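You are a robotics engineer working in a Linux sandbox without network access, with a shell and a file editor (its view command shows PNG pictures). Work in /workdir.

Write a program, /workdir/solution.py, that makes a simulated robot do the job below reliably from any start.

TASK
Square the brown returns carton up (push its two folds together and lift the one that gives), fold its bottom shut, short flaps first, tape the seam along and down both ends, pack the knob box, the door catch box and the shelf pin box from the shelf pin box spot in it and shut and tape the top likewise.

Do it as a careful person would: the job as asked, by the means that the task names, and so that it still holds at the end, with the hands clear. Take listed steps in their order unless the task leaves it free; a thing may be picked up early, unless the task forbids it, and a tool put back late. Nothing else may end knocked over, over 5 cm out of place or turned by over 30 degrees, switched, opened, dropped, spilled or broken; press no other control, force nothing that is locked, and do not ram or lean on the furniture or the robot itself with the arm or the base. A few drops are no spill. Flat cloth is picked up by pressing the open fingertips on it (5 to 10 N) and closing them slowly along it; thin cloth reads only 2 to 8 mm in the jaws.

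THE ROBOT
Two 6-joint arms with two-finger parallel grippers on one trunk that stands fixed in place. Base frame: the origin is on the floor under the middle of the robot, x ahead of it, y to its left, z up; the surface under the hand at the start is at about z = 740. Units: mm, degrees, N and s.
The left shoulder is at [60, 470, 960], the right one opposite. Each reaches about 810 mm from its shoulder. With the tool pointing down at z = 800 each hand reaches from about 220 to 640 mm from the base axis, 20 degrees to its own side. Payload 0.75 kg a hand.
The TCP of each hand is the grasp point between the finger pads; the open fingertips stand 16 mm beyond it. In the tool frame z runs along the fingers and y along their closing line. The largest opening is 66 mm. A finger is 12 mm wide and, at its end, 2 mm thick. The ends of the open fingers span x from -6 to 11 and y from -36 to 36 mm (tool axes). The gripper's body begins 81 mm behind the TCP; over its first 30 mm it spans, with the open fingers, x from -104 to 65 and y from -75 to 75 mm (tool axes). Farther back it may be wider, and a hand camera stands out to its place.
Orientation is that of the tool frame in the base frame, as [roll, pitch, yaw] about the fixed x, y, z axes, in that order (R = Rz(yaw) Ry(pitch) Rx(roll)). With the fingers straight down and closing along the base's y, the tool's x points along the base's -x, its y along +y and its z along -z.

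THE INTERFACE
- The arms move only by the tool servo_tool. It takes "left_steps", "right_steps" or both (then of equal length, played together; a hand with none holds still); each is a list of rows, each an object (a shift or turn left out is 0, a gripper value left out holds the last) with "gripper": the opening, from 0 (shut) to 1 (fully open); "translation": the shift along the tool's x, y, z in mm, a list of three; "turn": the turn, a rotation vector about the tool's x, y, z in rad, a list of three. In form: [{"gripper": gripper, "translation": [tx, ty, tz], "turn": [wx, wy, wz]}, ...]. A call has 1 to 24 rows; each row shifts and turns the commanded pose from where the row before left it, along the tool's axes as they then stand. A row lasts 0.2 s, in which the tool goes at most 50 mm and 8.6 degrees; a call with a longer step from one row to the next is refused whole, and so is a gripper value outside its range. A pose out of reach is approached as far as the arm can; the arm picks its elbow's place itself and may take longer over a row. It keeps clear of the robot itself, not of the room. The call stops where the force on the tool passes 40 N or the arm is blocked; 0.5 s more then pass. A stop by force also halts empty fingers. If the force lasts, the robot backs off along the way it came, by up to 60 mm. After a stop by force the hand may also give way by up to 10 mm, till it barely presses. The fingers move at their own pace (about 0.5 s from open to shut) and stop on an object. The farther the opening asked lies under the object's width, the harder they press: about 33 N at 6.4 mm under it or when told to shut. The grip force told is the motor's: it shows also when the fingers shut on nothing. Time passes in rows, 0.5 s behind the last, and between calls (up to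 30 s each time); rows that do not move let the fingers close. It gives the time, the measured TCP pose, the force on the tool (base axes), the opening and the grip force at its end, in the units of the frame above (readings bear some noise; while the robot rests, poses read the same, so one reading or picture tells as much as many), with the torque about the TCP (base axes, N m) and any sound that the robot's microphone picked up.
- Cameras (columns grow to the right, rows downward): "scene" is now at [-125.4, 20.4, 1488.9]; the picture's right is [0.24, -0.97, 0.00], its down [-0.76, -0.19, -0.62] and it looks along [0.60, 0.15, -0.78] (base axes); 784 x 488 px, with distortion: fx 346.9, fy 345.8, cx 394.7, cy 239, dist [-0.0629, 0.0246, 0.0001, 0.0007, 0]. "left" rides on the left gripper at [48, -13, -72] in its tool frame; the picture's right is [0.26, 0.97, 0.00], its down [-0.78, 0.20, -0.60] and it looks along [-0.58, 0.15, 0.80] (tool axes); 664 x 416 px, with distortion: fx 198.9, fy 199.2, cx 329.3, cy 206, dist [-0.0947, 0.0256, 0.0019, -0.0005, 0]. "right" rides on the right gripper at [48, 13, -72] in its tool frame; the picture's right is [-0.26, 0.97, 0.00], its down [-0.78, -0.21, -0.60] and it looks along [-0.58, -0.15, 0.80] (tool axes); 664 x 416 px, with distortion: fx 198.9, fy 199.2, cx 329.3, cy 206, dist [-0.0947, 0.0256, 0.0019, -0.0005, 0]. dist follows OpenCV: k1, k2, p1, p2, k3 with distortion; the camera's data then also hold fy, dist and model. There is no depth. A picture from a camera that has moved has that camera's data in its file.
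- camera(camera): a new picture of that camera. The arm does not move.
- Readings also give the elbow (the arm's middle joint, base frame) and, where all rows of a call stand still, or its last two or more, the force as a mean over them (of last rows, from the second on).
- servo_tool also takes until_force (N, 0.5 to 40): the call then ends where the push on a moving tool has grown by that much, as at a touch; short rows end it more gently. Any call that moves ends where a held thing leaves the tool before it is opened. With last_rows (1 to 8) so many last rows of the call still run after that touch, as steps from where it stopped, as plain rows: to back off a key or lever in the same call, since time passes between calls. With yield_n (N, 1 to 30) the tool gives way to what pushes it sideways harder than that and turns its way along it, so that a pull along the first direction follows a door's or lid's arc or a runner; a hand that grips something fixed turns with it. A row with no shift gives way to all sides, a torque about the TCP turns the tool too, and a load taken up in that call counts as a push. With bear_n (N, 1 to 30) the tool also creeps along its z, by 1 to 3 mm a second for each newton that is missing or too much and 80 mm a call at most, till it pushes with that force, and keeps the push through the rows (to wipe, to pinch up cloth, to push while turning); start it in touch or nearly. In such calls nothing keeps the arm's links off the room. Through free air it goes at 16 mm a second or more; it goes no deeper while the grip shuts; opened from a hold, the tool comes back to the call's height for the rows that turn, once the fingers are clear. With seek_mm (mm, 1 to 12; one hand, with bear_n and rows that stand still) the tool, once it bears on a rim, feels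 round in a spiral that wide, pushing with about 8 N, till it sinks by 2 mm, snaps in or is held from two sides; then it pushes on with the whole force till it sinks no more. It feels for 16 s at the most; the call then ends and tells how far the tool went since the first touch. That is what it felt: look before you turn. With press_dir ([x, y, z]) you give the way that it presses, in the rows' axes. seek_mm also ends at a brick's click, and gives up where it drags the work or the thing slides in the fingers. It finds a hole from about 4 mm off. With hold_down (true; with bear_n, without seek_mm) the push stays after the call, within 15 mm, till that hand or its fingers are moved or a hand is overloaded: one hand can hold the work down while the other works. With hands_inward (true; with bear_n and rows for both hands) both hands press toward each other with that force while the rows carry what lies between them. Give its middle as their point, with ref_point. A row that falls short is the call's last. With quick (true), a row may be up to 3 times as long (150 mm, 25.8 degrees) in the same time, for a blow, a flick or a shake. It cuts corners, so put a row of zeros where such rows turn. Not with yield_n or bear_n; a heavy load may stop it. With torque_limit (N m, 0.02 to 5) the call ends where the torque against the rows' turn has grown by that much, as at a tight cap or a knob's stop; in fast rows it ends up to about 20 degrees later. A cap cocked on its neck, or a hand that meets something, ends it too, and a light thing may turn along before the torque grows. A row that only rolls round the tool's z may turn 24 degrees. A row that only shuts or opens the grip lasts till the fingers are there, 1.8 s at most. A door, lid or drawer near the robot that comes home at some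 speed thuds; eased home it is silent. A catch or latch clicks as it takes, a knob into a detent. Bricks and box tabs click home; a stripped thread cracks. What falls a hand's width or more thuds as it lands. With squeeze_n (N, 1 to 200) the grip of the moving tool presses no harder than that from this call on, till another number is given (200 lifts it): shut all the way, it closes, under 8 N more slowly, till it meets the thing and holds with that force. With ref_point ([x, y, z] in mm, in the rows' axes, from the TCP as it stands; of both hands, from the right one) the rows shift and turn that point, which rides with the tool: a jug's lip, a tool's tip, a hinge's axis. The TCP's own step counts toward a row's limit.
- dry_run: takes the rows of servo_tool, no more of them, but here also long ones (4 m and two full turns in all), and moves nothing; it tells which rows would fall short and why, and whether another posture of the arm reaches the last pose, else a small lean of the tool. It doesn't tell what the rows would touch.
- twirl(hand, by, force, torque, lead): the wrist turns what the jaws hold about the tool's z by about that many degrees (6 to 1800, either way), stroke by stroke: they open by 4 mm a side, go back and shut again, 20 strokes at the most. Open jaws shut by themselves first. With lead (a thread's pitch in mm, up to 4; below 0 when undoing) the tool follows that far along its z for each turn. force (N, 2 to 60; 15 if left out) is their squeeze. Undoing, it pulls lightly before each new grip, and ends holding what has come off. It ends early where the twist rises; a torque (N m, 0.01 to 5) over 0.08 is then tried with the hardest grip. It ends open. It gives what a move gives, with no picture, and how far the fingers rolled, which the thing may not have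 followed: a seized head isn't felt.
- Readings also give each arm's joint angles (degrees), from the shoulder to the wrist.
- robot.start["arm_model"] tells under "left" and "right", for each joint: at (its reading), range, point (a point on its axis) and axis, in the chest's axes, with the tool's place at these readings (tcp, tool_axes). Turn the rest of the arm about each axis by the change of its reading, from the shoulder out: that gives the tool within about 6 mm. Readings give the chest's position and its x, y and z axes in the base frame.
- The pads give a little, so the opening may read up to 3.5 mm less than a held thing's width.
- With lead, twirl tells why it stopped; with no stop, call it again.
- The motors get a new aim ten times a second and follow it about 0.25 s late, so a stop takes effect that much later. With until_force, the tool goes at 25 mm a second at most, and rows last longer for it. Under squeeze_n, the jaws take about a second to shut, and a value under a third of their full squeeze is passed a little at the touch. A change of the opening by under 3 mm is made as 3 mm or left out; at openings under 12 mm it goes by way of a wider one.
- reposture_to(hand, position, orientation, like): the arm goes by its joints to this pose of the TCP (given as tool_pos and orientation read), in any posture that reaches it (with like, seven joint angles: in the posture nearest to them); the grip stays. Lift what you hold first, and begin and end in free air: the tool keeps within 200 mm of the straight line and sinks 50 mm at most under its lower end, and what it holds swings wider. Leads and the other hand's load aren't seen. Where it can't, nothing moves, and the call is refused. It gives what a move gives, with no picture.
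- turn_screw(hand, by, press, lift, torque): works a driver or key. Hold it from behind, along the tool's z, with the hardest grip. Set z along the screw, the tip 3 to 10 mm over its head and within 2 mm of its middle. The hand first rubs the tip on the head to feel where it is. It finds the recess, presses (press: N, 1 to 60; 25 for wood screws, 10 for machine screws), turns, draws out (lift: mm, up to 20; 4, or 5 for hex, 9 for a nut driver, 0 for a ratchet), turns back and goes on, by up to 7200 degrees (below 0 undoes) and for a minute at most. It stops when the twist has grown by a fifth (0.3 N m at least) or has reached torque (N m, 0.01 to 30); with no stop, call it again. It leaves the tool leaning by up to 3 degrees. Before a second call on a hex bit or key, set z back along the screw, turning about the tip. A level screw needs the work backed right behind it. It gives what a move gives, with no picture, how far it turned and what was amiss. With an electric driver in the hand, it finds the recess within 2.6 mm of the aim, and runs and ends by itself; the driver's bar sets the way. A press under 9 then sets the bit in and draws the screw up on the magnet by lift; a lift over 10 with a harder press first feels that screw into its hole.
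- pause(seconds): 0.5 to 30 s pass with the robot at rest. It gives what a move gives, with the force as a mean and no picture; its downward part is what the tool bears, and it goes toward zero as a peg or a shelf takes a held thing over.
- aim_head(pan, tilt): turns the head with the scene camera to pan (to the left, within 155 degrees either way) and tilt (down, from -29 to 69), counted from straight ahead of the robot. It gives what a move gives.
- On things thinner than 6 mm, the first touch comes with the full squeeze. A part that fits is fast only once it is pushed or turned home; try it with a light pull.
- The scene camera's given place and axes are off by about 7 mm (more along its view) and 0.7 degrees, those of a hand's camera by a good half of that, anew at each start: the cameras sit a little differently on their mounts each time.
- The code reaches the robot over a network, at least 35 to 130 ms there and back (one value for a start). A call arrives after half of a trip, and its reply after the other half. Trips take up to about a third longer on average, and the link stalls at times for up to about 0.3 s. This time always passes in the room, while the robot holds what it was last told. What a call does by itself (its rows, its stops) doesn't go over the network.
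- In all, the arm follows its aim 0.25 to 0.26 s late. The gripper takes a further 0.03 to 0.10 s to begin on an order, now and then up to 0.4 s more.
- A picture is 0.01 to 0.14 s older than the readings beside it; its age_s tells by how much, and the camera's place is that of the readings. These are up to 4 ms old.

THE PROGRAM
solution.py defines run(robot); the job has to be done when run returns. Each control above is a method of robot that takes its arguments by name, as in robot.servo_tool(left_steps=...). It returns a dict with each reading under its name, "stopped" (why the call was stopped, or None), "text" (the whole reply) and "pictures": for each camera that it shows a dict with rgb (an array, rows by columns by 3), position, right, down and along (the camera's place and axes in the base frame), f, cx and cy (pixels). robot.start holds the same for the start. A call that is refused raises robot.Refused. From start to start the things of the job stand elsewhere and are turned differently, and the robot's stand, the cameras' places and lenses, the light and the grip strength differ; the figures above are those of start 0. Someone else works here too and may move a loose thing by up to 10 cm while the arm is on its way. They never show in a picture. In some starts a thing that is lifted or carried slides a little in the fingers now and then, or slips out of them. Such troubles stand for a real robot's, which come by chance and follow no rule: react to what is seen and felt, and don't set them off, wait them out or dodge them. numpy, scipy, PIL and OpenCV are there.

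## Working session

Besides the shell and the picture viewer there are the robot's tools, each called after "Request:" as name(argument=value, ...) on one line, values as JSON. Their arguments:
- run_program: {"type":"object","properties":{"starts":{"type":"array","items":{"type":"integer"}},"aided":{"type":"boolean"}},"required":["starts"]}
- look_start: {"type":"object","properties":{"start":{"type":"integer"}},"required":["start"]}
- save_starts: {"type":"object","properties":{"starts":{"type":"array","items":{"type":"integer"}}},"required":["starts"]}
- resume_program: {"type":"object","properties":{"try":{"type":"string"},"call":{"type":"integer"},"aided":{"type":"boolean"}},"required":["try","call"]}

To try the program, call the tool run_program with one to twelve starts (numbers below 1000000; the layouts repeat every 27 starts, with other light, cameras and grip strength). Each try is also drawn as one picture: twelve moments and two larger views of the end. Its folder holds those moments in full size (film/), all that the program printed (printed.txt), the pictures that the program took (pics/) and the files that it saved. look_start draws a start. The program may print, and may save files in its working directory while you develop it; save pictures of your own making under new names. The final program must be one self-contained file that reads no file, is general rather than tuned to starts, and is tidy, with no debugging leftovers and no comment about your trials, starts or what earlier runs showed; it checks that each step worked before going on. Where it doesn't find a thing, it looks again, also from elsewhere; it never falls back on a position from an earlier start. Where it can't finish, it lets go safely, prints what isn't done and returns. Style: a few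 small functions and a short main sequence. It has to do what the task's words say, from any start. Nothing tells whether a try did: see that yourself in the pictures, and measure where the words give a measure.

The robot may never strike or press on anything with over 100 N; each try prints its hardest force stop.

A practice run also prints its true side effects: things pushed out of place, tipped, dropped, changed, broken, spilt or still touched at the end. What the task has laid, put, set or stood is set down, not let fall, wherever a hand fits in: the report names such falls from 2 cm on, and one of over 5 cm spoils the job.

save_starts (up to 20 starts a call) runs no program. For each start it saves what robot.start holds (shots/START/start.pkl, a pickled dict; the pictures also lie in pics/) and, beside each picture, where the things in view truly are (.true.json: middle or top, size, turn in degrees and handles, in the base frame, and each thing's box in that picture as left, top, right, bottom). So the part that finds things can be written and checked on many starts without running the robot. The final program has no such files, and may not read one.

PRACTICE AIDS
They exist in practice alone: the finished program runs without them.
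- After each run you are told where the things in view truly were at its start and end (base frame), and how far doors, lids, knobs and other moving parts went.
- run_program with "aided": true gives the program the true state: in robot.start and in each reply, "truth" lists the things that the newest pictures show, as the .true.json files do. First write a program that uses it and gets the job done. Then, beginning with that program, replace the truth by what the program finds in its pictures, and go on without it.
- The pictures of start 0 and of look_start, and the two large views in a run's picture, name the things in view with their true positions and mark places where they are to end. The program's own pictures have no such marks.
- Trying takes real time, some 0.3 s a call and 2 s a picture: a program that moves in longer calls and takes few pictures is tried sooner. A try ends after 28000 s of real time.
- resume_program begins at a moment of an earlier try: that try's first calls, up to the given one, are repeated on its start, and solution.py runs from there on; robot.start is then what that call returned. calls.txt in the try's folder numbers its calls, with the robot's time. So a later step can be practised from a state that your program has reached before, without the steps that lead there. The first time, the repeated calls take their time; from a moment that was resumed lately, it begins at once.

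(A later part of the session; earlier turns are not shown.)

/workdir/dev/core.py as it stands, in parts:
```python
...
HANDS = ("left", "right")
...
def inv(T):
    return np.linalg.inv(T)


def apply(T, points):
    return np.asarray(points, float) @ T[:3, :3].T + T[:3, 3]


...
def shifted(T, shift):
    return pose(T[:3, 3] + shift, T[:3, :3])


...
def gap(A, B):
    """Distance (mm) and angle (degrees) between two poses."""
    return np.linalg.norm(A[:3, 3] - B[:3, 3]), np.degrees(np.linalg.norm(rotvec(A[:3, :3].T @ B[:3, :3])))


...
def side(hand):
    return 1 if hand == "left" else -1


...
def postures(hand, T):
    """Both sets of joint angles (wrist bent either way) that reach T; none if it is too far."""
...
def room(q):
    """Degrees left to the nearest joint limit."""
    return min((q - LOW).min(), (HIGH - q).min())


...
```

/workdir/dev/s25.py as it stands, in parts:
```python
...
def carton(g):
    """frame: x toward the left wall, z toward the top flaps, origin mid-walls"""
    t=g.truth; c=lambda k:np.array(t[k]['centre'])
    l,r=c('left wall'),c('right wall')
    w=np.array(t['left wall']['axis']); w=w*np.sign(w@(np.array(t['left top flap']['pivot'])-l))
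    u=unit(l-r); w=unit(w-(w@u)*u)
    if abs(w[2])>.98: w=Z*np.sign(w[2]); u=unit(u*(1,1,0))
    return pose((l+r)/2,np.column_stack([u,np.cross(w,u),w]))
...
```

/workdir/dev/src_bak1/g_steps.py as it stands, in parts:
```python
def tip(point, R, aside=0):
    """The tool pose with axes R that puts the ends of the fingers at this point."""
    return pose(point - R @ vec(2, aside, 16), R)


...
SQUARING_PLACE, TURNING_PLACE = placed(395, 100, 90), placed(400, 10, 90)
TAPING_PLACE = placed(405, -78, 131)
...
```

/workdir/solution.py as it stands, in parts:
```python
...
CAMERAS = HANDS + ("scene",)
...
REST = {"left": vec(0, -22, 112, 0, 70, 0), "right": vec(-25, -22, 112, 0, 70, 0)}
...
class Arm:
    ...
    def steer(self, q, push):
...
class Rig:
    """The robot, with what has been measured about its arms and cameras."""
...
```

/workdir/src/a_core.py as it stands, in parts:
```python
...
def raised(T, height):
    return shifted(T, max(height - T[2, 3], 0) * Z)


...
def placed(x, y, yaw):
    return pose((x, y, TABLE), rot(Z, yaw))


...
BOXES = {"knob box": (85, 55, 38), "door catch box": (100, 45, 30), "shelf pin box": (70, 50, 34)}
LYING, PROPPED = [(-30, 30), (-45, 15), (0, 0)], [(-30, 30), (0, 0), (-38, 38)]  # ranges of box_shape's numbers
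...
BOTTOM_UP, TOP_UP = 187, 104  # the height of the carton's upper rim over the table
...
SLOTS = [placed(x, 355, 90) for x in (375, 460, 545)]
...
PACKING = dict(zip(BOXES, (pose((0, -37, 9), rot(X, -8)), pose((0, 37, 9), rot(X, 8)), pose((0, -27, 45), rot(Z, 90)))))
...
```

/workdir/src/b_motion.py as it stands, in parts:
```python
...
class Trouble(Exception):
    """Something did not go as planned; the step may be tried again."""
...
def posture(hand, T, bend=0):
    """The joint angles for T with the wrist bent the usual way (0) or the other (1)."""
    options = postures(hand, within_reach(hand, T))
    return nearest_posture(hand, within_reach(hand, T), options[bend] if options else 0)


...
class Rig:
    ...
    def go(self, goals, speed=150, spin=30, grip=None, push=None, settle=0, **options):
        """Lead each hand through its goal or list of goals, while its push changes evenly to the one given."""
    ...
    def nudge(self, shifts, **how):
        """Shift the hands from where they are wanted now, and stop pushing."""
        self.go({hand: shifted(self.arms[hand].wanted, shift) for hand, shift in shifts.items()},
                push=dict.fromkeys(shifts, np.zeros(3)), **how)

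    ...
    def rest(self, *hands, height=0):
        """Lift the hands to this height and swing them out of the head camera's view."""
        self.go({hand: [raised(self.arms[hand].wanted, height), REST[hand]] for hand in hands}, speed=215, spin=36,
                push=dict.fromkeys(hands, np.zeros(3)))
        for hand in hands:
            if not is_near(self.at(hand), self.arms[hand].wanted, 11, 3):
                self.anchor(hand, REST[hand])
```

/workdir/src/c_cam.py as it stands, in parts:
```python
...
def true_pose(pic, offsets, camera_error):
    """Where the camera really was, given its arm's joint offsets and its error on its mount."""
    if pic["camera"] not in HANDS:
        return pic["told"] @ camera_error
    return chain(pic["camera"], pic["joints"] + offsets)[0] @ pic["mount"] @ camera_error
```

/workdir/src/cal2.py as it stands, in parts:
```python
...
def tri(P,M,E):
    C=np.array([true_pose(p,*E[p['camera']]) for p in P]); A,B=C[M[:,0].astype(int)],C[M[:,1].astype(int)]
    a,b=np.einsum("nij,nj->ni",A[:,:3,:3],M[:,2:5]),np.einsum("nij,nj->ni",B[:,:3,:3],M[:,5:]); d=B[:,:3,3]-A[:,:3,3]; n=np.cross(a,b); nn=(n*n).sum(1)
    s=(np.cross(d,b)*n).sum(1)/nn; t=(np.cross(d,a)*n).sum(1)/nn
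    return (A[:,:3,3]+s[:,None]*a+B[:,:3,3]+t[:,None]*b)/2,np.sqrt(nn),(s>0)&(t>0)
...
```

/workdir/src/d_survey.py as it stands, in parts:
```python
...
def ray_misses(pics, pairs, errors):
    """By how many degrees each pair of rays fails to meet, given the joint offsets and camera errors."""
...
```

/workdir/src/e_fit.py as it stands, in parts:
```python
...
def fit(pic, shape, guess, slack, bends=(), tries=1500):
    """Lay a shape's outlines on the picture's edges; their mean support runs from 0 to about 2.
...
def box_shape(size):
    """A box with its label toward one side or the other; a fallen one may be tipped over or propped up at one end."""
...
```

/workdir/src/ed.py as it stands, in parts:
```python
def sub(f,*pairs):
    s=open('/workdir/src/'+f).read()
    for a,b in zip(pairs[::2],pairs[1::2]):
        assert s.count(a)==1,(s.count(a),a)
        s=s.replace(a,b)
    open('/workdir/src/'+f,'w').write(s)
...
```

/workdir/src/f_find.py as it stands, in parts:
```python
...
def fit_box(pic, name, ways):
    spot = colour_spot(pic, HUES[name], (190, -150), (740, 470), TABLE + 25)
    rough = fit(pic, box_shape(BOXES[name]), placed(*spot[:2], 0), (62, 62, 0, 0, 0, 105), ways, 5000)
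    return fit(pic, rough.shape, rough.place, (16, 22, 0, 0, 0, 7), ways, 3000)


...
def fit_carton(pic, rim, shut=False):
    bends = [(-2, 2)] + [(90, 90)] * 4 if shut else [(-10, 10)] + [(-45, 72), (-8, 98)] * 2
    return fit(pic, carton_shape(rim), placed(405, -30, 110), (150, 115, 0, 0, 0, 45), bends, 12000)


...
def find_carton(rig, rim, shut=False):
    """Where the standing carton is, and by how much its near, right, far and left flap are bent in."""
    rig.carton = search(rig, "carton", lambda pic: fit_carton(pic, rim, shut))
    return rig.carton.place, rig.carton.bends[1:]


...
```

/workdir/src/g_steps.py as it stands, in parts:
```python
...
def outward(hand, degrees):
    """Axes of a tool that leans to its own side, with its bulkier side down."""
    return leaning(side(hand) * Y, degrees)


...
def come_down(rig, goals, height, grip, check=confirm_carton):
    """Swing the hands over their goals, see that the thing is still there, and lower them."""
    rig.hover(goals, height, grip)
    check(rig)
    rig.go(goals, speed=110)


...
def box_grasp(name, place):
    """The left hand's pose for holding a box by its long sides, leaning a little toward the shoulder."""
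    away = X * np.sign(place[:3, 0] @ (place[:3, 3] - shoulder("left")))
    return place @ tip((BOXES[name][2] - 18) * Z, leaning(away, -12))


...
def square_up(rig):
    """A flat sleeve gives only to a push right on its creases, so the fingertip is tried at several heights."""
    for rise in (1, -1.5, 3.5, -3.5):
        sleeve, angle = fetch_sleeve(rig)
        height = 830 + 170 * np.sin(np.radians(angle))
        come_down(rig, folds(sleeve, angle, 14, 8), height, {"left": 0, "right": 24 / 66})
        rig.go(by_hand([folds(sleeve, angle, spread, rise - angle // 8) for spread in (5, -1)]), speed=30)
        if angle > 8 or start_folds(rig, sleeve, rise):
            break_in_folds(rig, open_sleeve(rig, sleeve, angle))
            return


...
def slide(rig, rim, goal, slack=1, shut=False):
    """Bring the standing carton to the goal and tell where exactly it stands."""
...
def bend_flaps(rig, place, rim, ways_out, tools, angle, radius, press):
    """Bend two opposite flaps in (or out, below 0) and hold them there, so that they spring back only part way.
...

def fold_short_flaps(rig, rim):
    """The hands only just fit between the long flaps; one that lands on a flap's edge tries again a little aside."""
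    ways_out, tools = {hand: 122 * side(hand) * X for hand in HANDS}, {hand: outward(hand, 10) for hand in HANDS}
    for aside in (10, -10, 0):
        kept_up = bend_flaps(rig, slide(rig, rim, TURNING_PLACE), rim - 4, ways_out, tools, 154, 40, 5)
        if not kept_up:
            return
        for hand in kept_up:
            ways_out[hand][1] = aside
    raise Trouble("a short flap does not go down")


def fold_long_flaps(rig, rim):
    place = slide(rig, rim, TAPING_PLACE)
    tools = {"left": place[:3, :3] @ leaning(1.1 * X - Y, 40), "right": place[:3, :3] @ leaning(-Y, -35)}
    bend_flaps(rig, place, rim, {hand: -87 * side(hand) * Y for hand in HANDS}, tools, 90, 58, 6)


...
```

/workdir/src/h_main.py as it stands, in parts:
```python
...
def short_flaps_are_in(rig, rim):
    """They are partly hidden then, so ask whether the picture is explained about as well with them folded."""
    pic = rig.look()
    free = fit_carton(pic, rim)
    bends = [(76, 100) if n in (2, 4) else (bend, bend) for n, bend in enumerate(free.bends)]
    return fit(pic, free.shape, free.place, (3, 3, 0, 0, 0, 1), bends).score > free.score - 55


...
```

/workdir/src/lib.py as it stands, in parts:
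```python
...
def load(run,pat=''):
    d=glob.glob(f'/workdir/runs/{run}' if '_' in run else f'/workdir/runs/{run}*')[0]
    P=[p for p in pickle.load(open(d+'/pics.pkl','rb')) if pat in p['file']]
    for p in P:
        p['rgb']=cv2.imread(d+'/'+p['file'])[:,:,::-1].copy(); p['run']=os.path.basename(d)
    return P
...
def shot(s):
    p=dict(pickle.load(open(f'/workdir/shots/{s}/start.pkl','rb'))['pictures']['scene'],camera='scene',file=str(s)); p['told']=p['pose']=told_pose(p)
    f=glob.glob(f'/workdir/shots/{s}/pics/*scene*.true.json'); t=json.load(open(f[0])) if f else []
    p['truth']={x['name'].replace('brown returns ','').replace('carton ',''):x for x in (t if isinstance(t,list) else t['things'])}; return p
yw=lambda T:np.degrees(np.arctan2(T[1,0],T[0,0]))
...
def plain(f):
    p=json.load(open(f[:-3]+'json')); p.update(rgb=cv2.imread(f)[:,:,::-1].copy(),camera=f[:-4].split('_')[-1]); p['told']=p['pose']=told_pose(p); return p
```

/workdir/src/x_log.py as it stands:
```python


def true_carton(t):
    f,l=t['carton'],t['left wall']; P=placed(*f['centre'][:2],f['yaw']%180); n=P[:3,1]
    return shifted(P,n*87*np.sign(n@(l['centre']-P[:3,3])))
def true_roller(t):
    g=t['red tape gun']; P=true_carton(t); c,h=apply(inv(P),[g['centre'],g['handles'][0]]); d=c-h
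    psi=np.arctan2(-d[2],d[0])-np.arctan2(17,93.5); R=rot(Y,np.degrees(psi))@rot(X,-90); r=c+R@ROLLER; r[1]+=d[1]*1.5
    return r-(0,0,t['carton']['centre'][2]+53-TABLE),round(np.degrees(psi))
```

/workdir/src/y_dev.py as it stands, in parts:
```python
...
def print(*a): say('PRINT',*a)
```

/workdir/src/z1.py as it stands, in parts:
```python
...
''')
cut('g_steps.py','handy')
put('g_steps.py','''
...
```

View /workdir/pics/m.png

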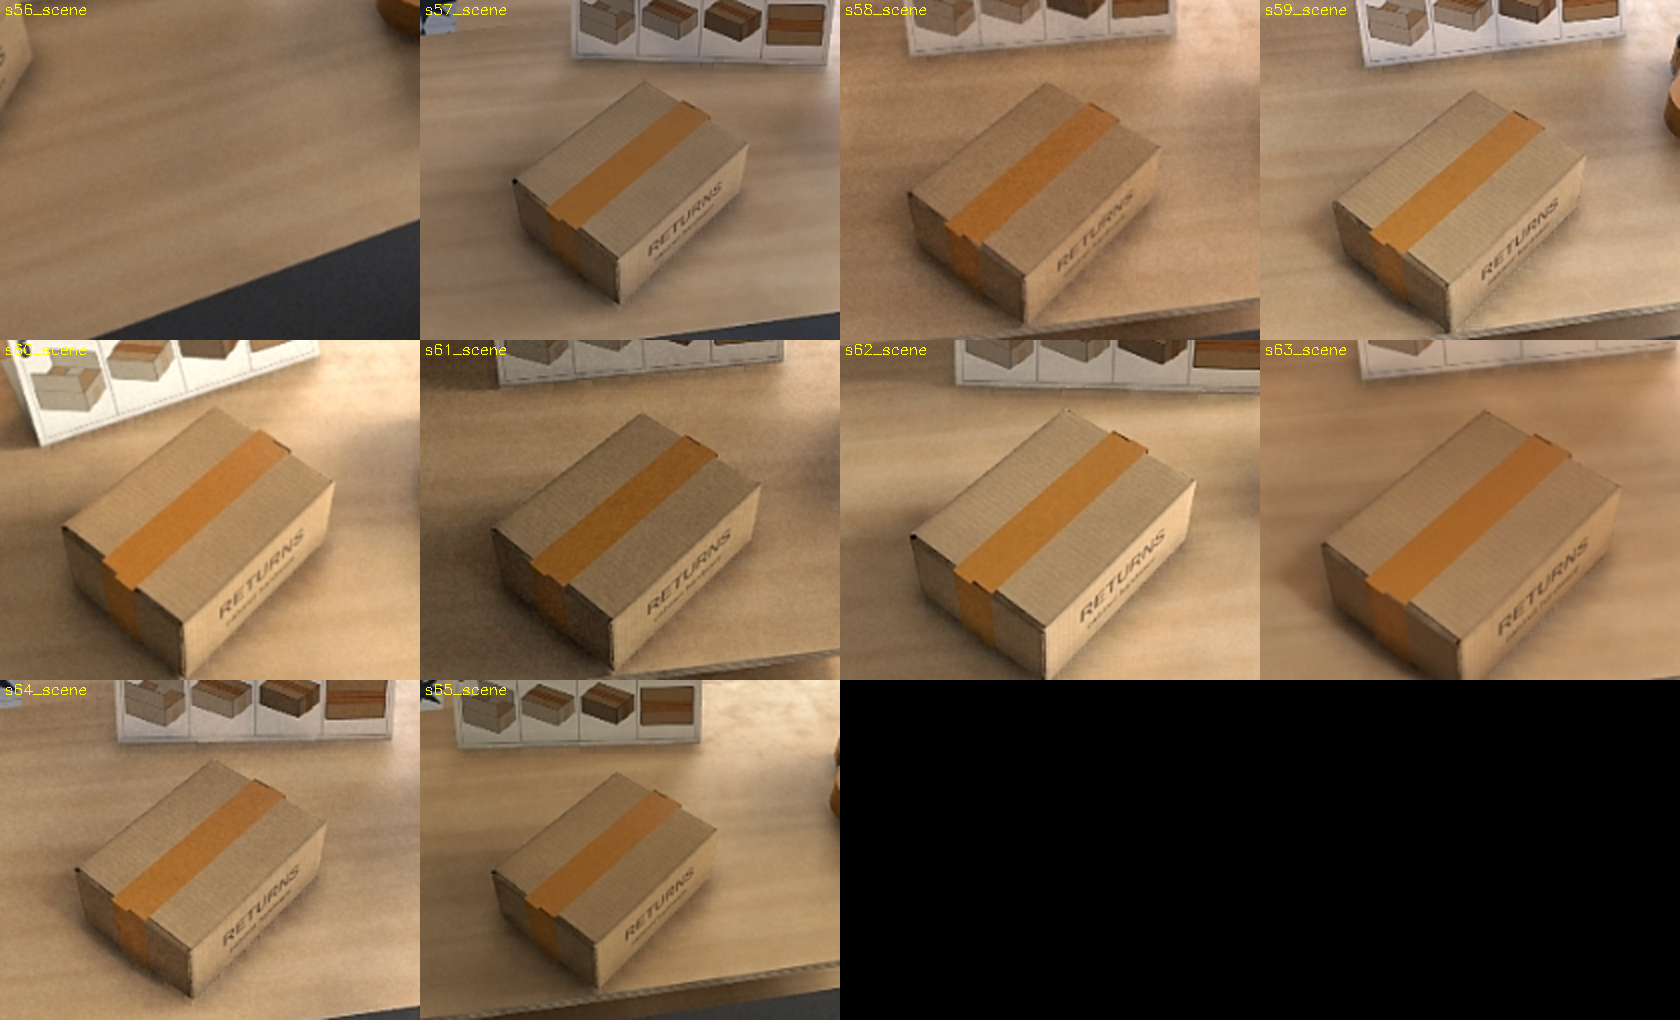

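View /workdir/pics/m2.png

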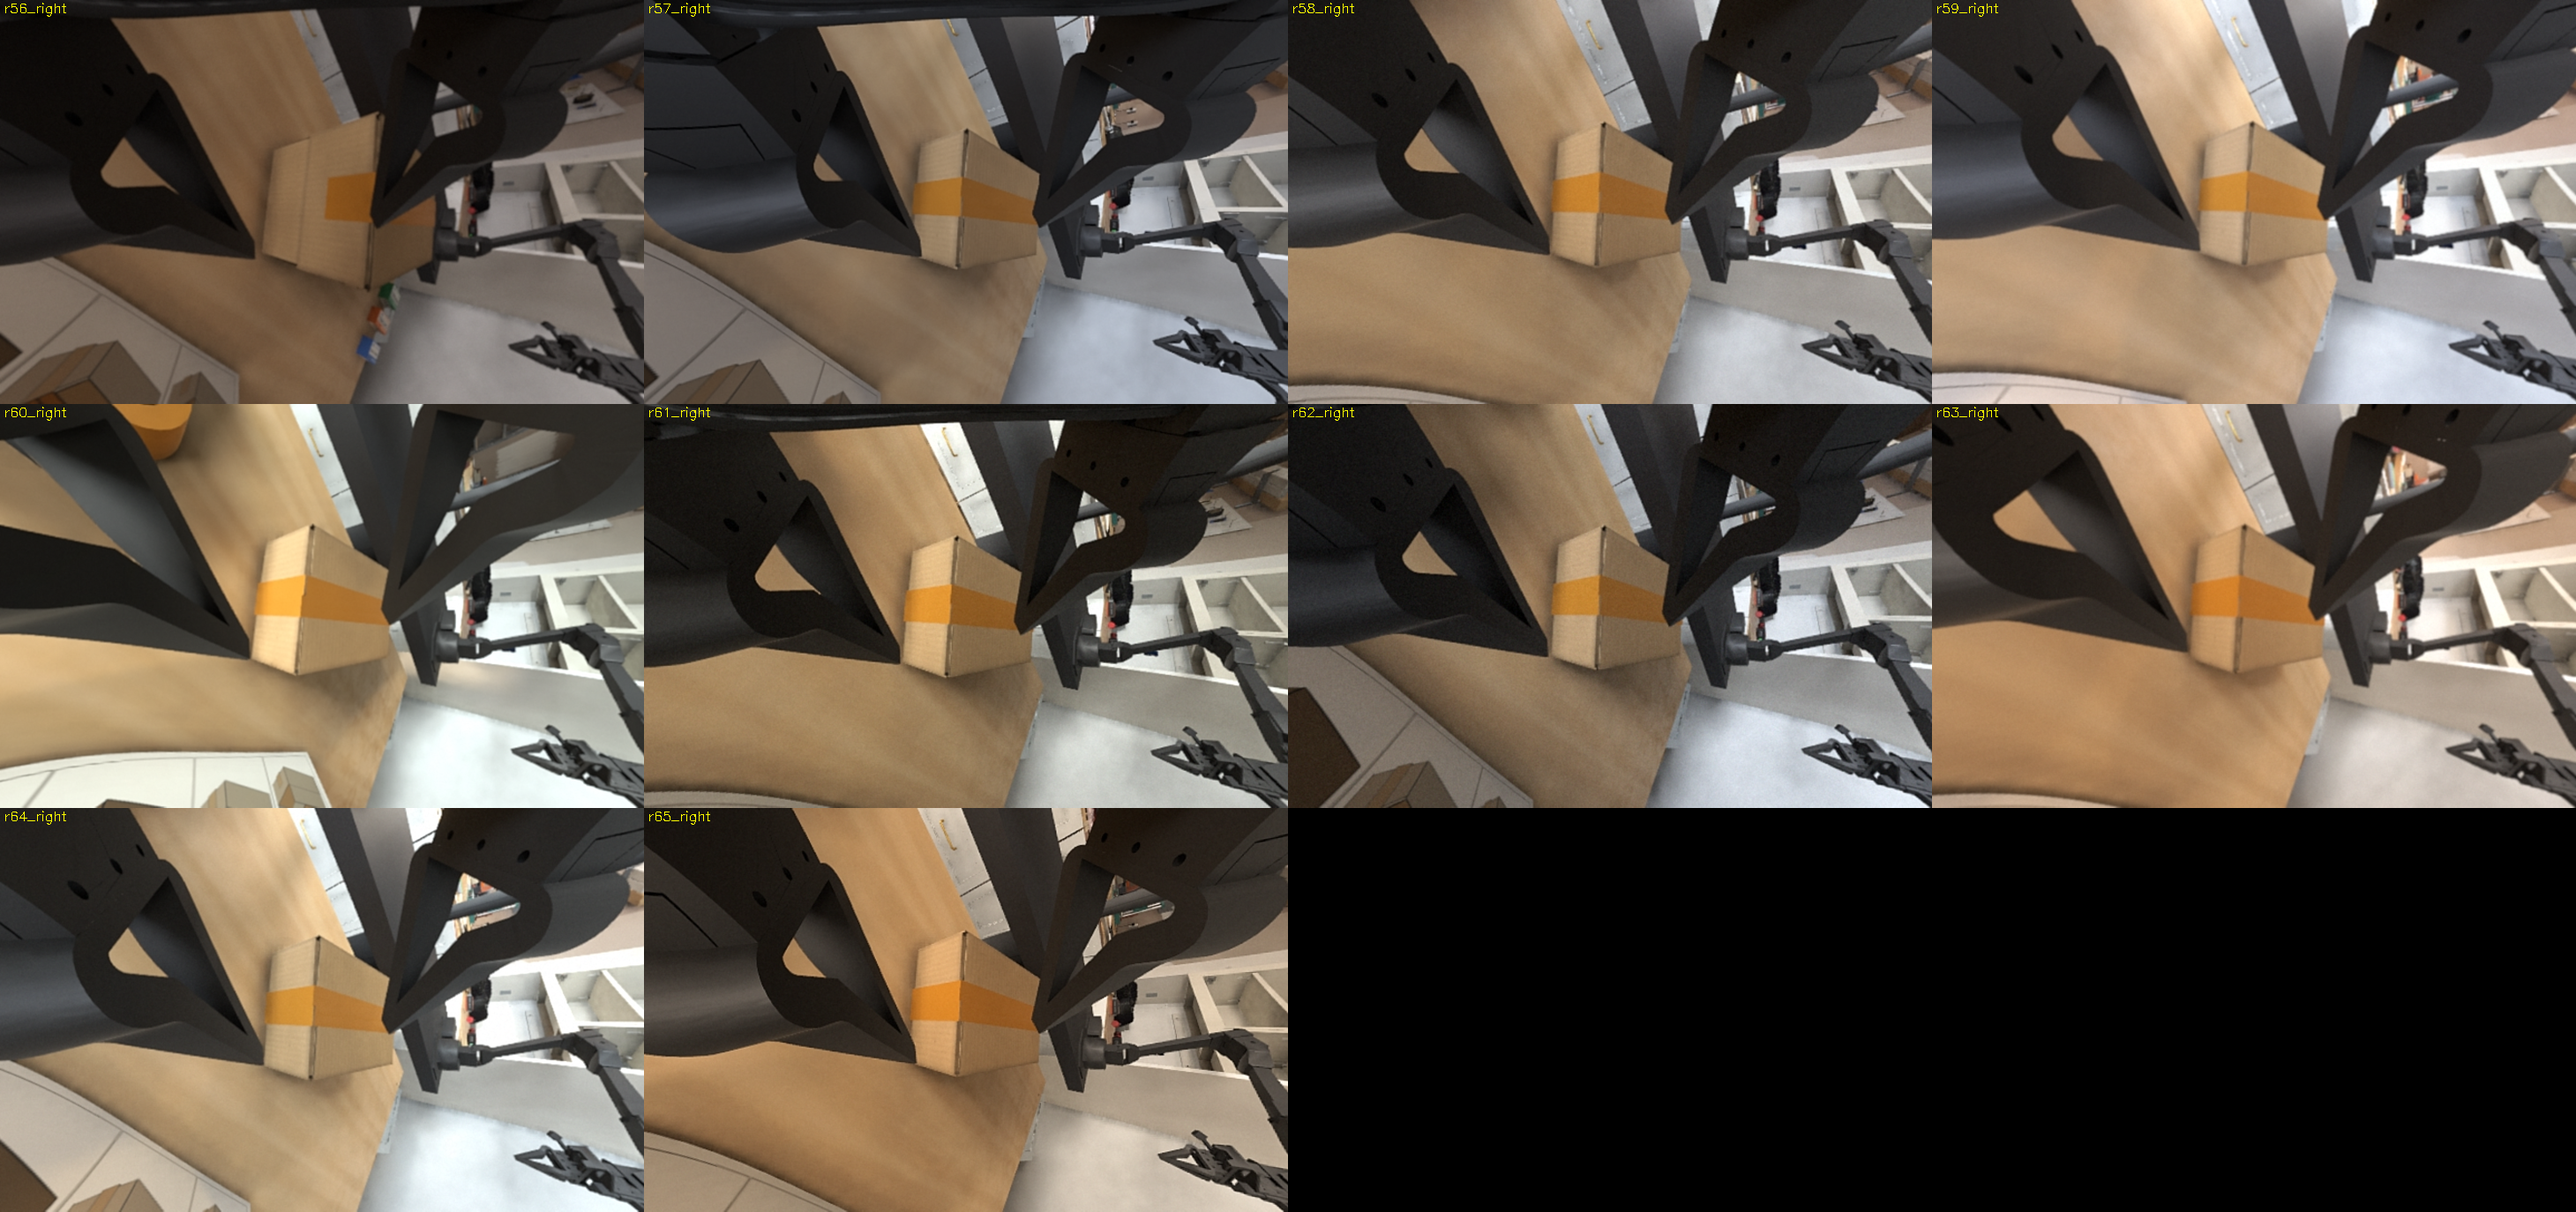

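View /workdir/pics/m3.png

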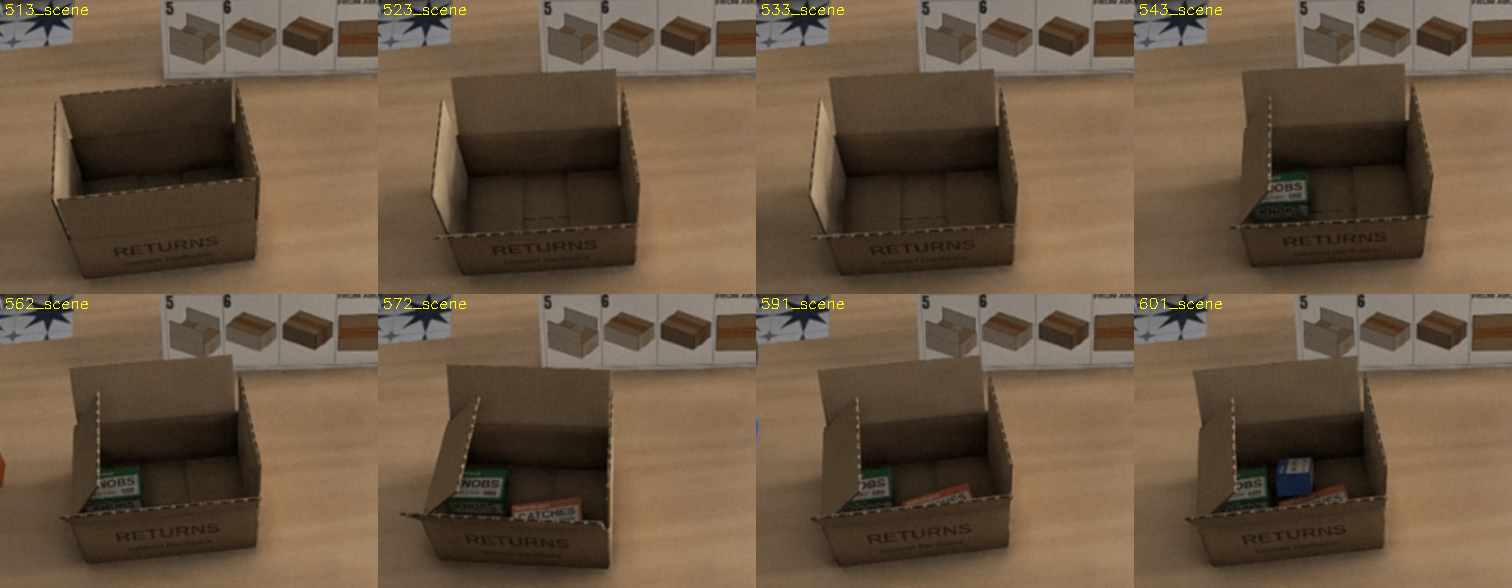

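```bash
cd /workdir/src; cp -r /workdir/src /workdir/dev/src_bak9; cat > cal3.py <<'EOF'
from lib import *
for H in (970,985,1000,1015):
    out=[]
    for n in BOXES:
        for dx,dy,yaw in((0,0,0),(18,-18,6),(-18,18,-6)):
            rel=box_grasp(n,placed(400+dx,10+dy,90+yaw)@PACKING[n]); T=raised(rel,H)
            try: q=posture('left',T); out.append(int(room(q)))
            except Trouble: out.append(None)
    for sl in SLOTS:
        try: out.append(int(room(posture('left',raised(shifted(box_grasp('knob box',sl),-70*Y),H)))))
        except Trouble: out.append(None)
    print(H,out)
for s in range(56,66):
    P,M,E=pickle.load(open(f'/tmp/cal{s}.pkl','rb')); T=shot(s)['truth']; sc=P[0]; sc['pose']=true_pose(sc,*E['scene'])
    e=[(fit_box(sc,n,LYING).place[:2,3]-T[n]['centre'][:2]).round() for n in BOXES]
    f=sorted(glob.glob(f'/workdir/runs/073_start{s}/pics/*left.png'))[9]; p=plain(f); p['mount']=P[1]['mount']; p['joints']=postures('left',p['told']@inv(p['mount']))[0]; p['pose']=true_pose(p,*E['left'])
    n=min(BOXES,key=lambda n:np.linalg.norm((p['told']@inv(p['mount']))[:2,3]-T[n]['centre'][:2])); G=placed(*T[n]['centre'][:2],T[n]['yaw'])
    g=fit(p,box_shape(BOXES[n]),G,(25,25,12,0,0,8),LYING,6000)
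    print(s,'scene',*e,'left',n,(g.place-G)[:3,3].round(),'%.1f'%gap(G,g.place)[1],'%.2f'%g.support)
EOF
./py cal3.py
```

```text
970 [29, 24, 35, 31, 24, 37, 24, 24, 30, 58, 53, 38]
985 [28, 25, 35, 30, 25, 37, 25, 25, 30, 56, 50, 39]
1000 [27, 26, 35, 30, 27, 36, 27, 26, 29, 53, 48, 37]
1015 [28, 28, 34, 29, 28, 33, 28, 25, 29, 50, 45, 34]
56 scene [-0. -9.] [ -2. -11.] [ -3. -10.] left knob box [  1. -11.  -8.] 0.1 1.75
57 scene [-10.   2.] [-13.   5.] [-11.   6.] left knob box [-7.  3. -6.] 0.9 1.91
58 scene [-1.  3.] [0. 2.] [1. 3.] left knob box [-2.  3.  1.] 0.3 2.06
59 scene [3. 1.] [ 2. -0.] [3. 0.] left knob box [ 3.  1. -3.] 0.2 1.85
60 scene [-8. -1.] [-11.  -2.] [-10.  -1.] left knob box [-8. -2. -4.] 0.2 1.65
61 scene [-2. -0.] [-4. -1.] [-3. -1.] left knob box [-0.  0. -3.] 0.2 1.91
62 scene [4. 2.] [3. 2.] [4. 1.] left knob box [ 5.  2. -2.] 0.2 1.80
63 scene [-1.  1.] [-1.  2.] [-2.  1.] left knob box [ 0. -0. -4.] 0.5 1.89
64 scene [-3. -1.] [-3. -1.] [-3. -1.] left knob box [-2. -1. -3.] 0.2 1.85
65 scene [-2. -1.] [-3. -2.] [-2. -2.] left knob box [-3.  0. -3.] 0.2 1.89
```

```bash
cd /workdir/src; cat > sf.py <<'EOF'
from lib import *
# short flap check on the pictures before/after the tow to the taping place
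def margin(pic,rim):
    free=fit_carton(pic,rim); out=[]
    for which in((2,),(4,),(2,4)):
        bends=[(76,100) if n in which else (b,b) for n,b in enumerate(free.bends)]
        out.append(round(fit(pic,free.shape,free.place,(3,3,0,0,0,1),bends).score-free.score))
    return free.place[:2,3].round(),round(yw(free.place)),free.bends.round(),round(free.score),out
for s in range(56,66):
    E=pickle.load(open(f'/tmp/cal{s}.pkl','rb'))[2]; d=f'/workdir/runs/073_start{s}'
    C=[l.split() for l in open(d+'/calls.txt')]; cam=[i for i,c in enumerate(C) if c[3]=='camera']; F=sorted(glob.glob(d+'/pics/*.png'))[3:]
    assert len(F)==len(cam)
    pauses=[i for i,c in enumerate(C) if c[3]=='pause' and float(c[1])-float(C[i-1][1])>9.5]
    for k,rim in((0,BOTTOM_UP),(3,TOP_UP)):
        if len(pauses)>5: print('extra pauses',s,len(pauses))
        j=np.searchsorted(cam,pauses[k])
        for f in(F[j],F[j+3]):
            p=plain(f); p['pose']=true_pose(p,*E['scene']); print(s,rim,f[-13:-10],*margin(p,rim))
EOF
./py sf.py
```

```text
56 187 391 [392.   7.] 90 [ 4.  1. 89.  4. 98.] 1070 [28, 24, 47]
56 187 402 [403. -76.] 132 [ 3. -0. 95.  4. 27.] 1065 [27, -22, -5]
56 104 611 [396.  56.] 86 [ -0. -25.  94. -22.  79.] 860 [47, 48, 63]
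56 104 623 [400. -73.] 131 [  0. -16.   5. -22.  73.] 885 [-130, 31, -116]
57 187 197 [397.   9.] 90 [ 2.  3. 94.  2. 98.] 923 [23, 20, 24]
57 187 208 [409. -80.] 131 [ 3.  2. 95.  4. 92.] 902 [16, 15, 18]
57 104 409 [395.   5.] 88 [  1. -26.  97. -26.  96.] 795 [40, 38, 41]
57 104 421 [407. -78.] 130 [ -1. -22.  98. -24.  92.] 790 [16, 20, 20]
58 187 201 [406.  11.] 90 [ 1.  1. 97. -1. 89.] 913 [7, 56, 57]
58 187 212 [410. -82.] 132 [ 1.  0. 93.  1. 90.] 816 [18, 15, 17]
58 104 394 [402.  10.] 87 [ -1. -33.  95. -45.  96.] 881 [12, 12, 12]
58 104 406 [409. -82.] 131 [ -1. -36.  94. -31.  90.] 982 [16, 17, 16]
59 187 178 [400.  13.] 90 [ 1.  2. 91. -1. 98.] 1026 [27, 23, 34]
59 187 189 [408. -80.] 131 [ 2. -1. 98.  3. 91.] 900 [40, 11, 39]
59 104 408 [398.   4.] 87 [ -2. -29.  95. -45.  96.] 858 [7, 11, 16]
59 104 420 [408. -79.] 130 [ -1. -32.  97. -26.  91.] 809 [37, 56, 55]
60 187 166 [398.  10.] 90 [ 1.  2. 95.  3. 17.] 1053 [84, 67, 102]
60 187 177 [405. -82.] 132 [ 2.  2. 95.  3. 26.] 1101 [34, -4, 24]
60 104 501 [397.  13.] 89 [  3. -27.  94. -25.  98.] 781 [8, 10, 10]
60 104 513 [410. -81.] 130 [  2. -29.  98.  41.  92.] 861 [15, 18, 19]
61 187 181 [401.   8.] 91 [  3.   1.  98. -30.  95.] 844 [5, 48, 49]
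61 187 192 [405. -81.] 132 [ 3.  0. 96.  4. 90.] 1057 [43, 49, 52]
61 104 385 [398.  11.] 88 [ -0. -24.  98. -39.  97.] 813 [28, 31, 28]
61 104 397 [411. -83.] 130 [ -2. -28.  97. -26.  92.] 891 [25, 26, 24]
62 187 185 [404.  10.] 90 [ 1.  3. 95. -1. 88.] 1129 [35, 93, 98]
62 187 196 [408. -83.] 132 [ 2. -1. 96.  1. 92.] 1149 [18, 22, 32]
62 104 417 [405.   6.] 87 [ -2. -26.  97. -41.  98.] 987 [10, 14, 16]
62 104 429 [409. -82.] 130 [ -1. -29.  96. -26.  92.] 1165 [8, 19, 26]
63 187 186 [401.  12.] 91 [ 2.  2. 98.  1. 98.] 1109 [9, 13, 11]
63 187 197 [409. -82.] 133 [ 4.  1. 97.  3. 90.] 936 [24, 8, 23]
63 104 398 [396.   7.] 88 [ -1. -25.  98. -44.  98.] 1001 [7, 9, 8]
63 104 410 [409. -77.] 131 [ -1. -28.  95. -26.  90.] 946 [53, 54, 63]
64 187 177 [401.   6.] 90 [ 1.  3. 95. -0. 98.] 994 [19, 18, 18]
64 187 188 [408. -80.] 132 [ 2.  1. 95.  2. 25.] 797 [27, 48, 47]
64 104 385 [394.   4.] 86 [ -1. -32.  89. -30.  95.] 903 [21, 13, 22]
64 104 397 [410. -77.] 130 [ -1. -35.  97. -23.  90.] 820 [21, 32, 31]
65 187 177 [404.   9.] 90 [ 1.  1. 96. -0. 96.] 990 [9, 11, 15]
65 187 188 [409. -82.] 132 [ 2. -2. 97.  3. 90.] 842 [19, 18, 23]
65 104 370 [399.   5.] 87 [ -1. -32.  88. -41.  96.] 756 [17, 14, 17]
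65 104 382 [412. -84.] 131 [ -0. -33.  97. -27.  91.] 913 [19, 16, 19]
```

```bash
cd /workdir/src; cat > cal4.py <<'EOF'
from lib import *
from cal2 import tri
for s in range(56,66):
    P,M,E=pickle.load(open(f'/tmp/cal{s}.pkl','rb')); W,sn,ok=tri(P,M,E); ok&=(np.abs(ray_misses(P,M,E))<.15)&(sn>.3)
    ok&=(W[:,0]>200)&(W[:,0]<720)&(W[:,1]>-650)&(W[:,1]<420)
    h=np.histogram(W[ok,2],np.arange(729,790,2))[0]
    T=shot(s)['truth']; out=[]
    for n in BOXES:
        k=ok&(np.linalg.norm(W[:,:2]-T[n]['centre'][:2],axis=1)<30)&(np.abs(W[:,2]-740-BOXES[n][2])<12)
        out.append(f"{k.sum()}:{np.median(W[k,2])-740-BOXES[n][2]:.1f}" if k.sum()>3 else '-')
    print(s,' '.join('%3d'%v for v in h[:17]),out)
print('  ',' '.join('%3d'%v for v in np.arange(730,764,2)))
EOF
./py cal4.py
```

```text
56   2   2   4   2   0   4   8   4  10  26  64  29   9   4   6  12  16 ['202:-3.1', '61:-4.8', '56:-6.0']
57   0   2   1   4  11   9   6   4   5   9  20  61 104  34   7   4   3 ['208:-1.5', '105:-1.9', '243:-2.6']
58   0   0   1   3   0   1   2   2   4   5   5   8  73 155  32  11   7 ['121:2.3', '137:2.5', '198:2.3']
59   0   0   0   2   6   1   4   6  18  25 163 293  39   8   4  10   3 ['97:-0.1', '47:-0.3', '162:-0.8']
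60   2   2   6   5   4   7   8  12  19  85 168  55  12   8   5   1   4 ['71:-0.2', '96:-2.4', '94:-2.9']
61   1   0   1   0   3   4   5  10  17  22 144 135  21  12   9   7   0 ['70:-1.3', '87:-2.0', '317:-2.4']
62   1   0   0   1   0   2   2   6  10  11  21  44  54  25   8  11  27 ['215:2.1', '145:1.7', '189:2.0']
63   1   1   2   3   3   6   1   5  10  29  90 107  20  12   7   6   3 ['138:-0.5', '61:-0.7', '128:-1.4']
64   0   1   2   3   3   3   5   2  13  15  61 134  27   9   5   3   3 ['131:0.3', '181:-0.2', '212:-0.8']
65   1   1   1   2   1   2   6   7  10   5   9  73  75  18   5   3   4 ['170:2.1', '47:2.2', '241:1.8']
   730 732 734 736 738 740 742 744 746 748 750 752 754 756 758 760 762
```

```bash
cd /workdir/src; cat ed.py | head -30; cat > /tmp/e1.py <<'EOF'
from ed import *
sub('g_steps.py','''def fold_short_flaps(rig, rim):
    """The hands only just fit between the long flaps; one that lands on a flap's edge tries again a little aside."""
    ways_out, tools = {hand: 122 * side(hand) * X for hand in HANDS}, {hand: outward(hand, 10) for hand in HANDS}
    for aside''','''def ease_short_flaps(rig, rim):
    """Bend each short flap half way in by itself, while the other hand keeps the carton from sliding away."""
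    for hand, other in (HANDS, HANDS[::-1]):
        place, away = slide(rig, rim, TURNING_PLACE, 1.5), 25 * side(other) * Y
        prop = tip(apply(place, (130 * side(other), 0, rim - 18)), outward(other, 40))
        come_down(rig, {other: shifted(prop, away)}, 1030, grip=0)
        rig.go({other: prop}, speed=40)
        bend_flaps(rig, place, rim - 4, {hand: 122 * side(hand) * X}, {hand: outward(hand, 10)}, 90, 55, 0)
        rig.nudge({other: away})
        rig.rest(other, height=1030)


def fold_short_flaps(rig, rim):
    """Fold both at once, so that the pushes cancel; they do not if one flap is bent in already.

    The hands only just fit between the long flaps; one that lands on a flap's edge tries again a little aside.
    """
    if max(find_carton(rig, rim)[1][1::2]) > 20:
        ease_short_flaps(rig, rim)
    ways_out, tools = {hand: 122 * side(hand) * X for hand in HANDS}, {hand: outward(hand, 10) for hand in HANDS}
    for aside''')
sub('g_steps.py','''    place = slide(rig, rim, TAPING_PLACE)
    tools = {"left"''','''    """Turned to the taping place, the carton may show an upright short flap that was seen edge-on before."""
    place = slide(rig, rim, TAPING_PLACE)
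    if rig.carton.bends[1] < 15 and not short_flaps_are_in(rig, rim):
        fold_short_flaps(rig, rim)
        raise Trouble("a short flap was still up")
    tools = {"left"''')
sub('g_steps.py','for rise in (1, -1.5, 3.5, -3.5):','for rise in (1, -1.5, -4, 3.5, -6.5):')
EOF
./py /tmp/e1.py; cat > sf2.py <<'EOF'
from lib import *
for run,S in(('073',range(56,66)),('068',(44,45,46,47,48,50,52,53,54))):
  for s in S:
    d=f'/workdir/runs/{run}_start{s}'
    C=[l.split() for l in open(d+'/calls.txt')]; cam=[i for i,c in enumerate(C) if c[3]=='camera']; F=sorted(glob.glob(d+'/pics/*.png'))[3:]
    pauses=[i for i,c in enumerate(C) if c[3]=='pause' and float(c[1])-float(C[i-1][1])>9.5]; out=[]
    for k,rim in((0,BOTTOM_UP),(3,TOP_UP)):
        j=np.searchsorted(cam,pauses[k]); p=plain(F[j-2])
        if run=='073': p['pose']=true_pose(p,*pickle.load(open(f'/tmp/cal{s}.pkl','rb'))[2]['scene'])
        out.append(fit_carton(p,rim).bends.round())
    print(s,len(pauses),*out)
EOF
./py sf2.py
```

```text
def sub(f,*pairs):
    s=open('/workdir/src/'+f).read()
    for a,b in zip(pairs[::2],pairs[1::2]):
        assert s.count(a)==1,(s.count(a),a)
        s=s.replace(a,b)
    open('/workdir/src/'+f,'w').write(s)
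def put(f,new):
    """replace top-level defs (or add them before the marker '#@')"""
    import re
    s=open('/workdir/src/'+f).read()
    for d in re.split(r'\n\n\n(?=def |class )',new.strip('\n')):
        name=re.match(r'(def|class) (\w+)',d).group(0)
        m=re.search(r'^'+name+r'\b.*?(?=\n\n\n|\n*\Z)',s,re.S|re.M)
        if m: s=s[:m.start()]+d+s[m.end():]; at=m.start()+len(d)
        else:
            at=locals().get('at',len(s.rstrip('\n'))); s=s[:at]+'\n\n\n'+d+s[at:]; at+=3+len(d)
    open('/workdir/src/'+f,'w').write(s)
def cut(f,*names):
    import re
    s=open('/workdir/src/'+f).read()
    for n in names:
        s,k=re.subn(r'\n\n\ndef '+n+r'\b.*?(?=\n\n\n|\n*\Z)','',s,1,re.S); assert k,n
    open('/workdir/src/'+f,'w').write(s)
56 4 [2. 0. 1. 3. 3.] [ -0. -21.   2. -26.  46.]
57 5 [2. 2. 3. 2. 3.] [ -0. -24.   1. -27.   2.]
58 5 [ 0.  4.  2. -4. -0.] [ -1. -32.  -0. -40.   1.]
59 5 [ 0.  1. -0. -0. 12.] [ -1. -29.  -1. -42.   2.]
60 5 [2. 3. 1. 1. 4.] [  4. -25.  11. -27.   2.]
61 5 [ 2.  2. 47.  2.  2.] [  0. -24.   1. -40.   2.]
62 5 [ 0.  1. -1.  0. 10.] [ -2. -24.  -2. -40.  15.]
63 5 [ 1.  3.  2. -1. 16.] [ -2. -24.   5. -27.  -0.]
64 5 [ 2.  3.  1. -3.  2.] [ -1. -21.   2. -32.   1.]
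65 5 [ 2.  1. -1. -1.  2.] [ -1. -30.  -1. -45.   3.]Traceback (most recent call last):
  File "/workdir/src/sf2.py", line 8, in <module>
    j=np.searchsorted(cam,pauses[k]); p=plain(F[j-2])
                                              ~^^^^^
IndexError: list index out of range
```

```bash
cd /workdir/src; sed -i 's/\[1\]\[1::2\]) > 20:/[1][1::2]) > 25:/' g_steps.py; cat > mkck.py <<'EOF'
from lib import *
run,s,pic,name=sys.argv[1],int(sys.argv[2]),sys.argv[3],sys.argv[4]
d=f'/workdir/runs/{run}_start{s}'
C=[l.split() for l in open(d+'/calls.txt')]; cam=[int(c[0]) for c in C if c[3]=='camera']; F=sorted(glob.glob(d+'/pics/*.png'))[3:]
n=cam[[os.path.basename(f)[:3] for f in F].index(pic)]
P,M,E=pickle.load(open(f'/tmp/cal{s}.pkl','rb')); st=pickle.load(open(f'/workdir/shots/{s}/start.pkl','rb'))
class R: start=st
rig=Rig(R); rig.camera_errors={c:E[c][1] for c in CAMERAS}
for h in HANDS: rig.arms[h].offsets=E[h][0]; rig.arms[h].steer(REST[h],np.zeros(3))
rig.n=n; rig.truth={}; rig.step=name
pickle.dump(dict({k:v for k,v in rig.__dict__.items() if k not in('robot','carton')},arms={h:a.__dict__ for h,a in rig.arms.items()}),open(d+f'/ck_{name}.pkl','wb')); print('call',n)
EOF
./py mkck.py 073 56 523 pack1; { cat [a-h]_*.py x_log.py y_dev.py; echo "FILM={'set_box':2}; LIMIT=4; RESUME=('073_start56','pack1'); STOP='tape2'"; } > ../solution.py; python3 -m py_compile ../solution.py; cat seg.sh
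```

```text
call 502
#!/bin/bash
# seg.sh run from to [grep] : log between two call numbers
awk -v a=$2 -v b=$3 '/^#/{n=substr($1,2)+0} /^   T /{n=$2+0} n>=a&&n<=b' /workdir/runs/$1/dev.txt | grep -E "${4:-.}" | sed -E 's/ t[0-9]+ / /; s/[a-z_]+\.([a-z_]+) /\1 /; s/ +/ /g; s/\[ /[/g' | if [ -z "$Q" ]; then sed -E 's/ q\[.*\]//'; else cat; fi | cut -c1-${W:-170}
```

Request:
resume_program(try="073_start56", call=502, aided=true)

```text
start 56: the program ran to its end; ended at 1747 s after 221 calls; force stops 1, the hardest at 43 N; side effects: none; picture: runs/075_start56/film.png
truly, at the start (base frame, mm): knob box middle [330.0, 104.0, 759.0], turned -105.0 degrees; brown returns carton inside top [446.0, -164.0, 828.0], turned -116.0 degrees; door catch box middle [437.0, 172.0, 755.0], turned -91.0 degrees; shelf pin box middle [538.0, 114.0, 757.0], turned -101.0 degrees; brown returns carton back wall middle [411.0, -336.0, 752.0], turned to 178.0 degrees (shut 90.0, open 0.0); brown returns carton back bottom flap middle [327.0, -294.0, 752.0], turned to 0.0 degrees (shut 90.0, open 0.0); brown returns carton right bottom flap middle [314.0, -327.0, 745.0], turned to -0.0 degrees (shut 90.0, open 0.0); brown returns carton back top flap middle [495.0, -377.0, 752.0], turned to 0.0 degrees (shut 90.0, open 0.0); brown returns carton front bottom flap middle [402.0, -142.0, 742.0], turned to 0.0 degrees (shut 90.0, open 0.0); brown returns carton left wall middle [502.0, -152.0, 749.0], turned to 2.0 degrees (shut 90.0, open 0.0); brown returns carton left bottom flap middle [421.0, -112.0, 749.0], turned to 0.0 degrees (shut 90.0, open 0.0); brown returns carton front top flap middle [570.0, -225.0, 742.0], turned to 0.0 degrees (shut 90.0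, open 0.0); brown returns carton left top flap middle [582.0, -192.0, 749.0], turned to 0.0 degrees (shut 90.0, open 0.0); red tape gun middle [448.0, -566.0, 769.0], turned -3.0 degrees
truly, at the end (base frame, mm): brown returns carton middle [476.0, -13.0, 792.0], turned -51.0 degrees; knob box middle [440.0, -53.0, 766.0], turned -51.0 degrees; brown returns carton inside top [409.0, -68.0, 748.0], turned -51.0 degrees; door catch box middle [384.0, -100.0, 762.0], turned -51.0 degrees; shelf pin box middle [433.0, -59.0, 802.0], turned 39.0 degrees; red tape gun middle [454.0, -568.0, 769.0], turned -2.0 degrees
truly, parts that move: brown returns carton back wall turns from 90 (shut) to 0 (open) degrees: 178 at the start, 45 to 178 on the way, 91.9 at the end; brown returns carton back bottom flap turns from 90 (shut) to 0 (open) degrees: 0 at the start, 0 to 90.3 on the way, 90 at the end; brown returns carton right bottom flap turns from 90 (shut) to 0 (open) degrees: -0 at the start, -0 to 144.8 on the way, 89.7 at the end; brown returns carton back top flap turns from 90 (shut) to 0 (open) degrees: 0 at the start, -59.4 to 86.9 on the way, 51 at the end; brown returns carton front bottom flap turns from 90 (shut) to 0 (open) degrees: 0 at the start, -0.6 to 90.3 on the way, 90 at the end; brown returns carton left wall turns from 90 (shut) to 0 (open) degrees: 2 at the start, 2 to 135 on the way, 88.1 at the end; brown returns carton left bottom flap turns from 90 (shut) to 0 (open) degrees: 0 at the start, -0.7 to 149.7 on the way, 89.7 at the end; brown returns carton front top flap turns from 90 (shut) to 0 (open) degrees: 0 at the start, -54.7 to 89.9 on the way, 52.7 at the end
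```

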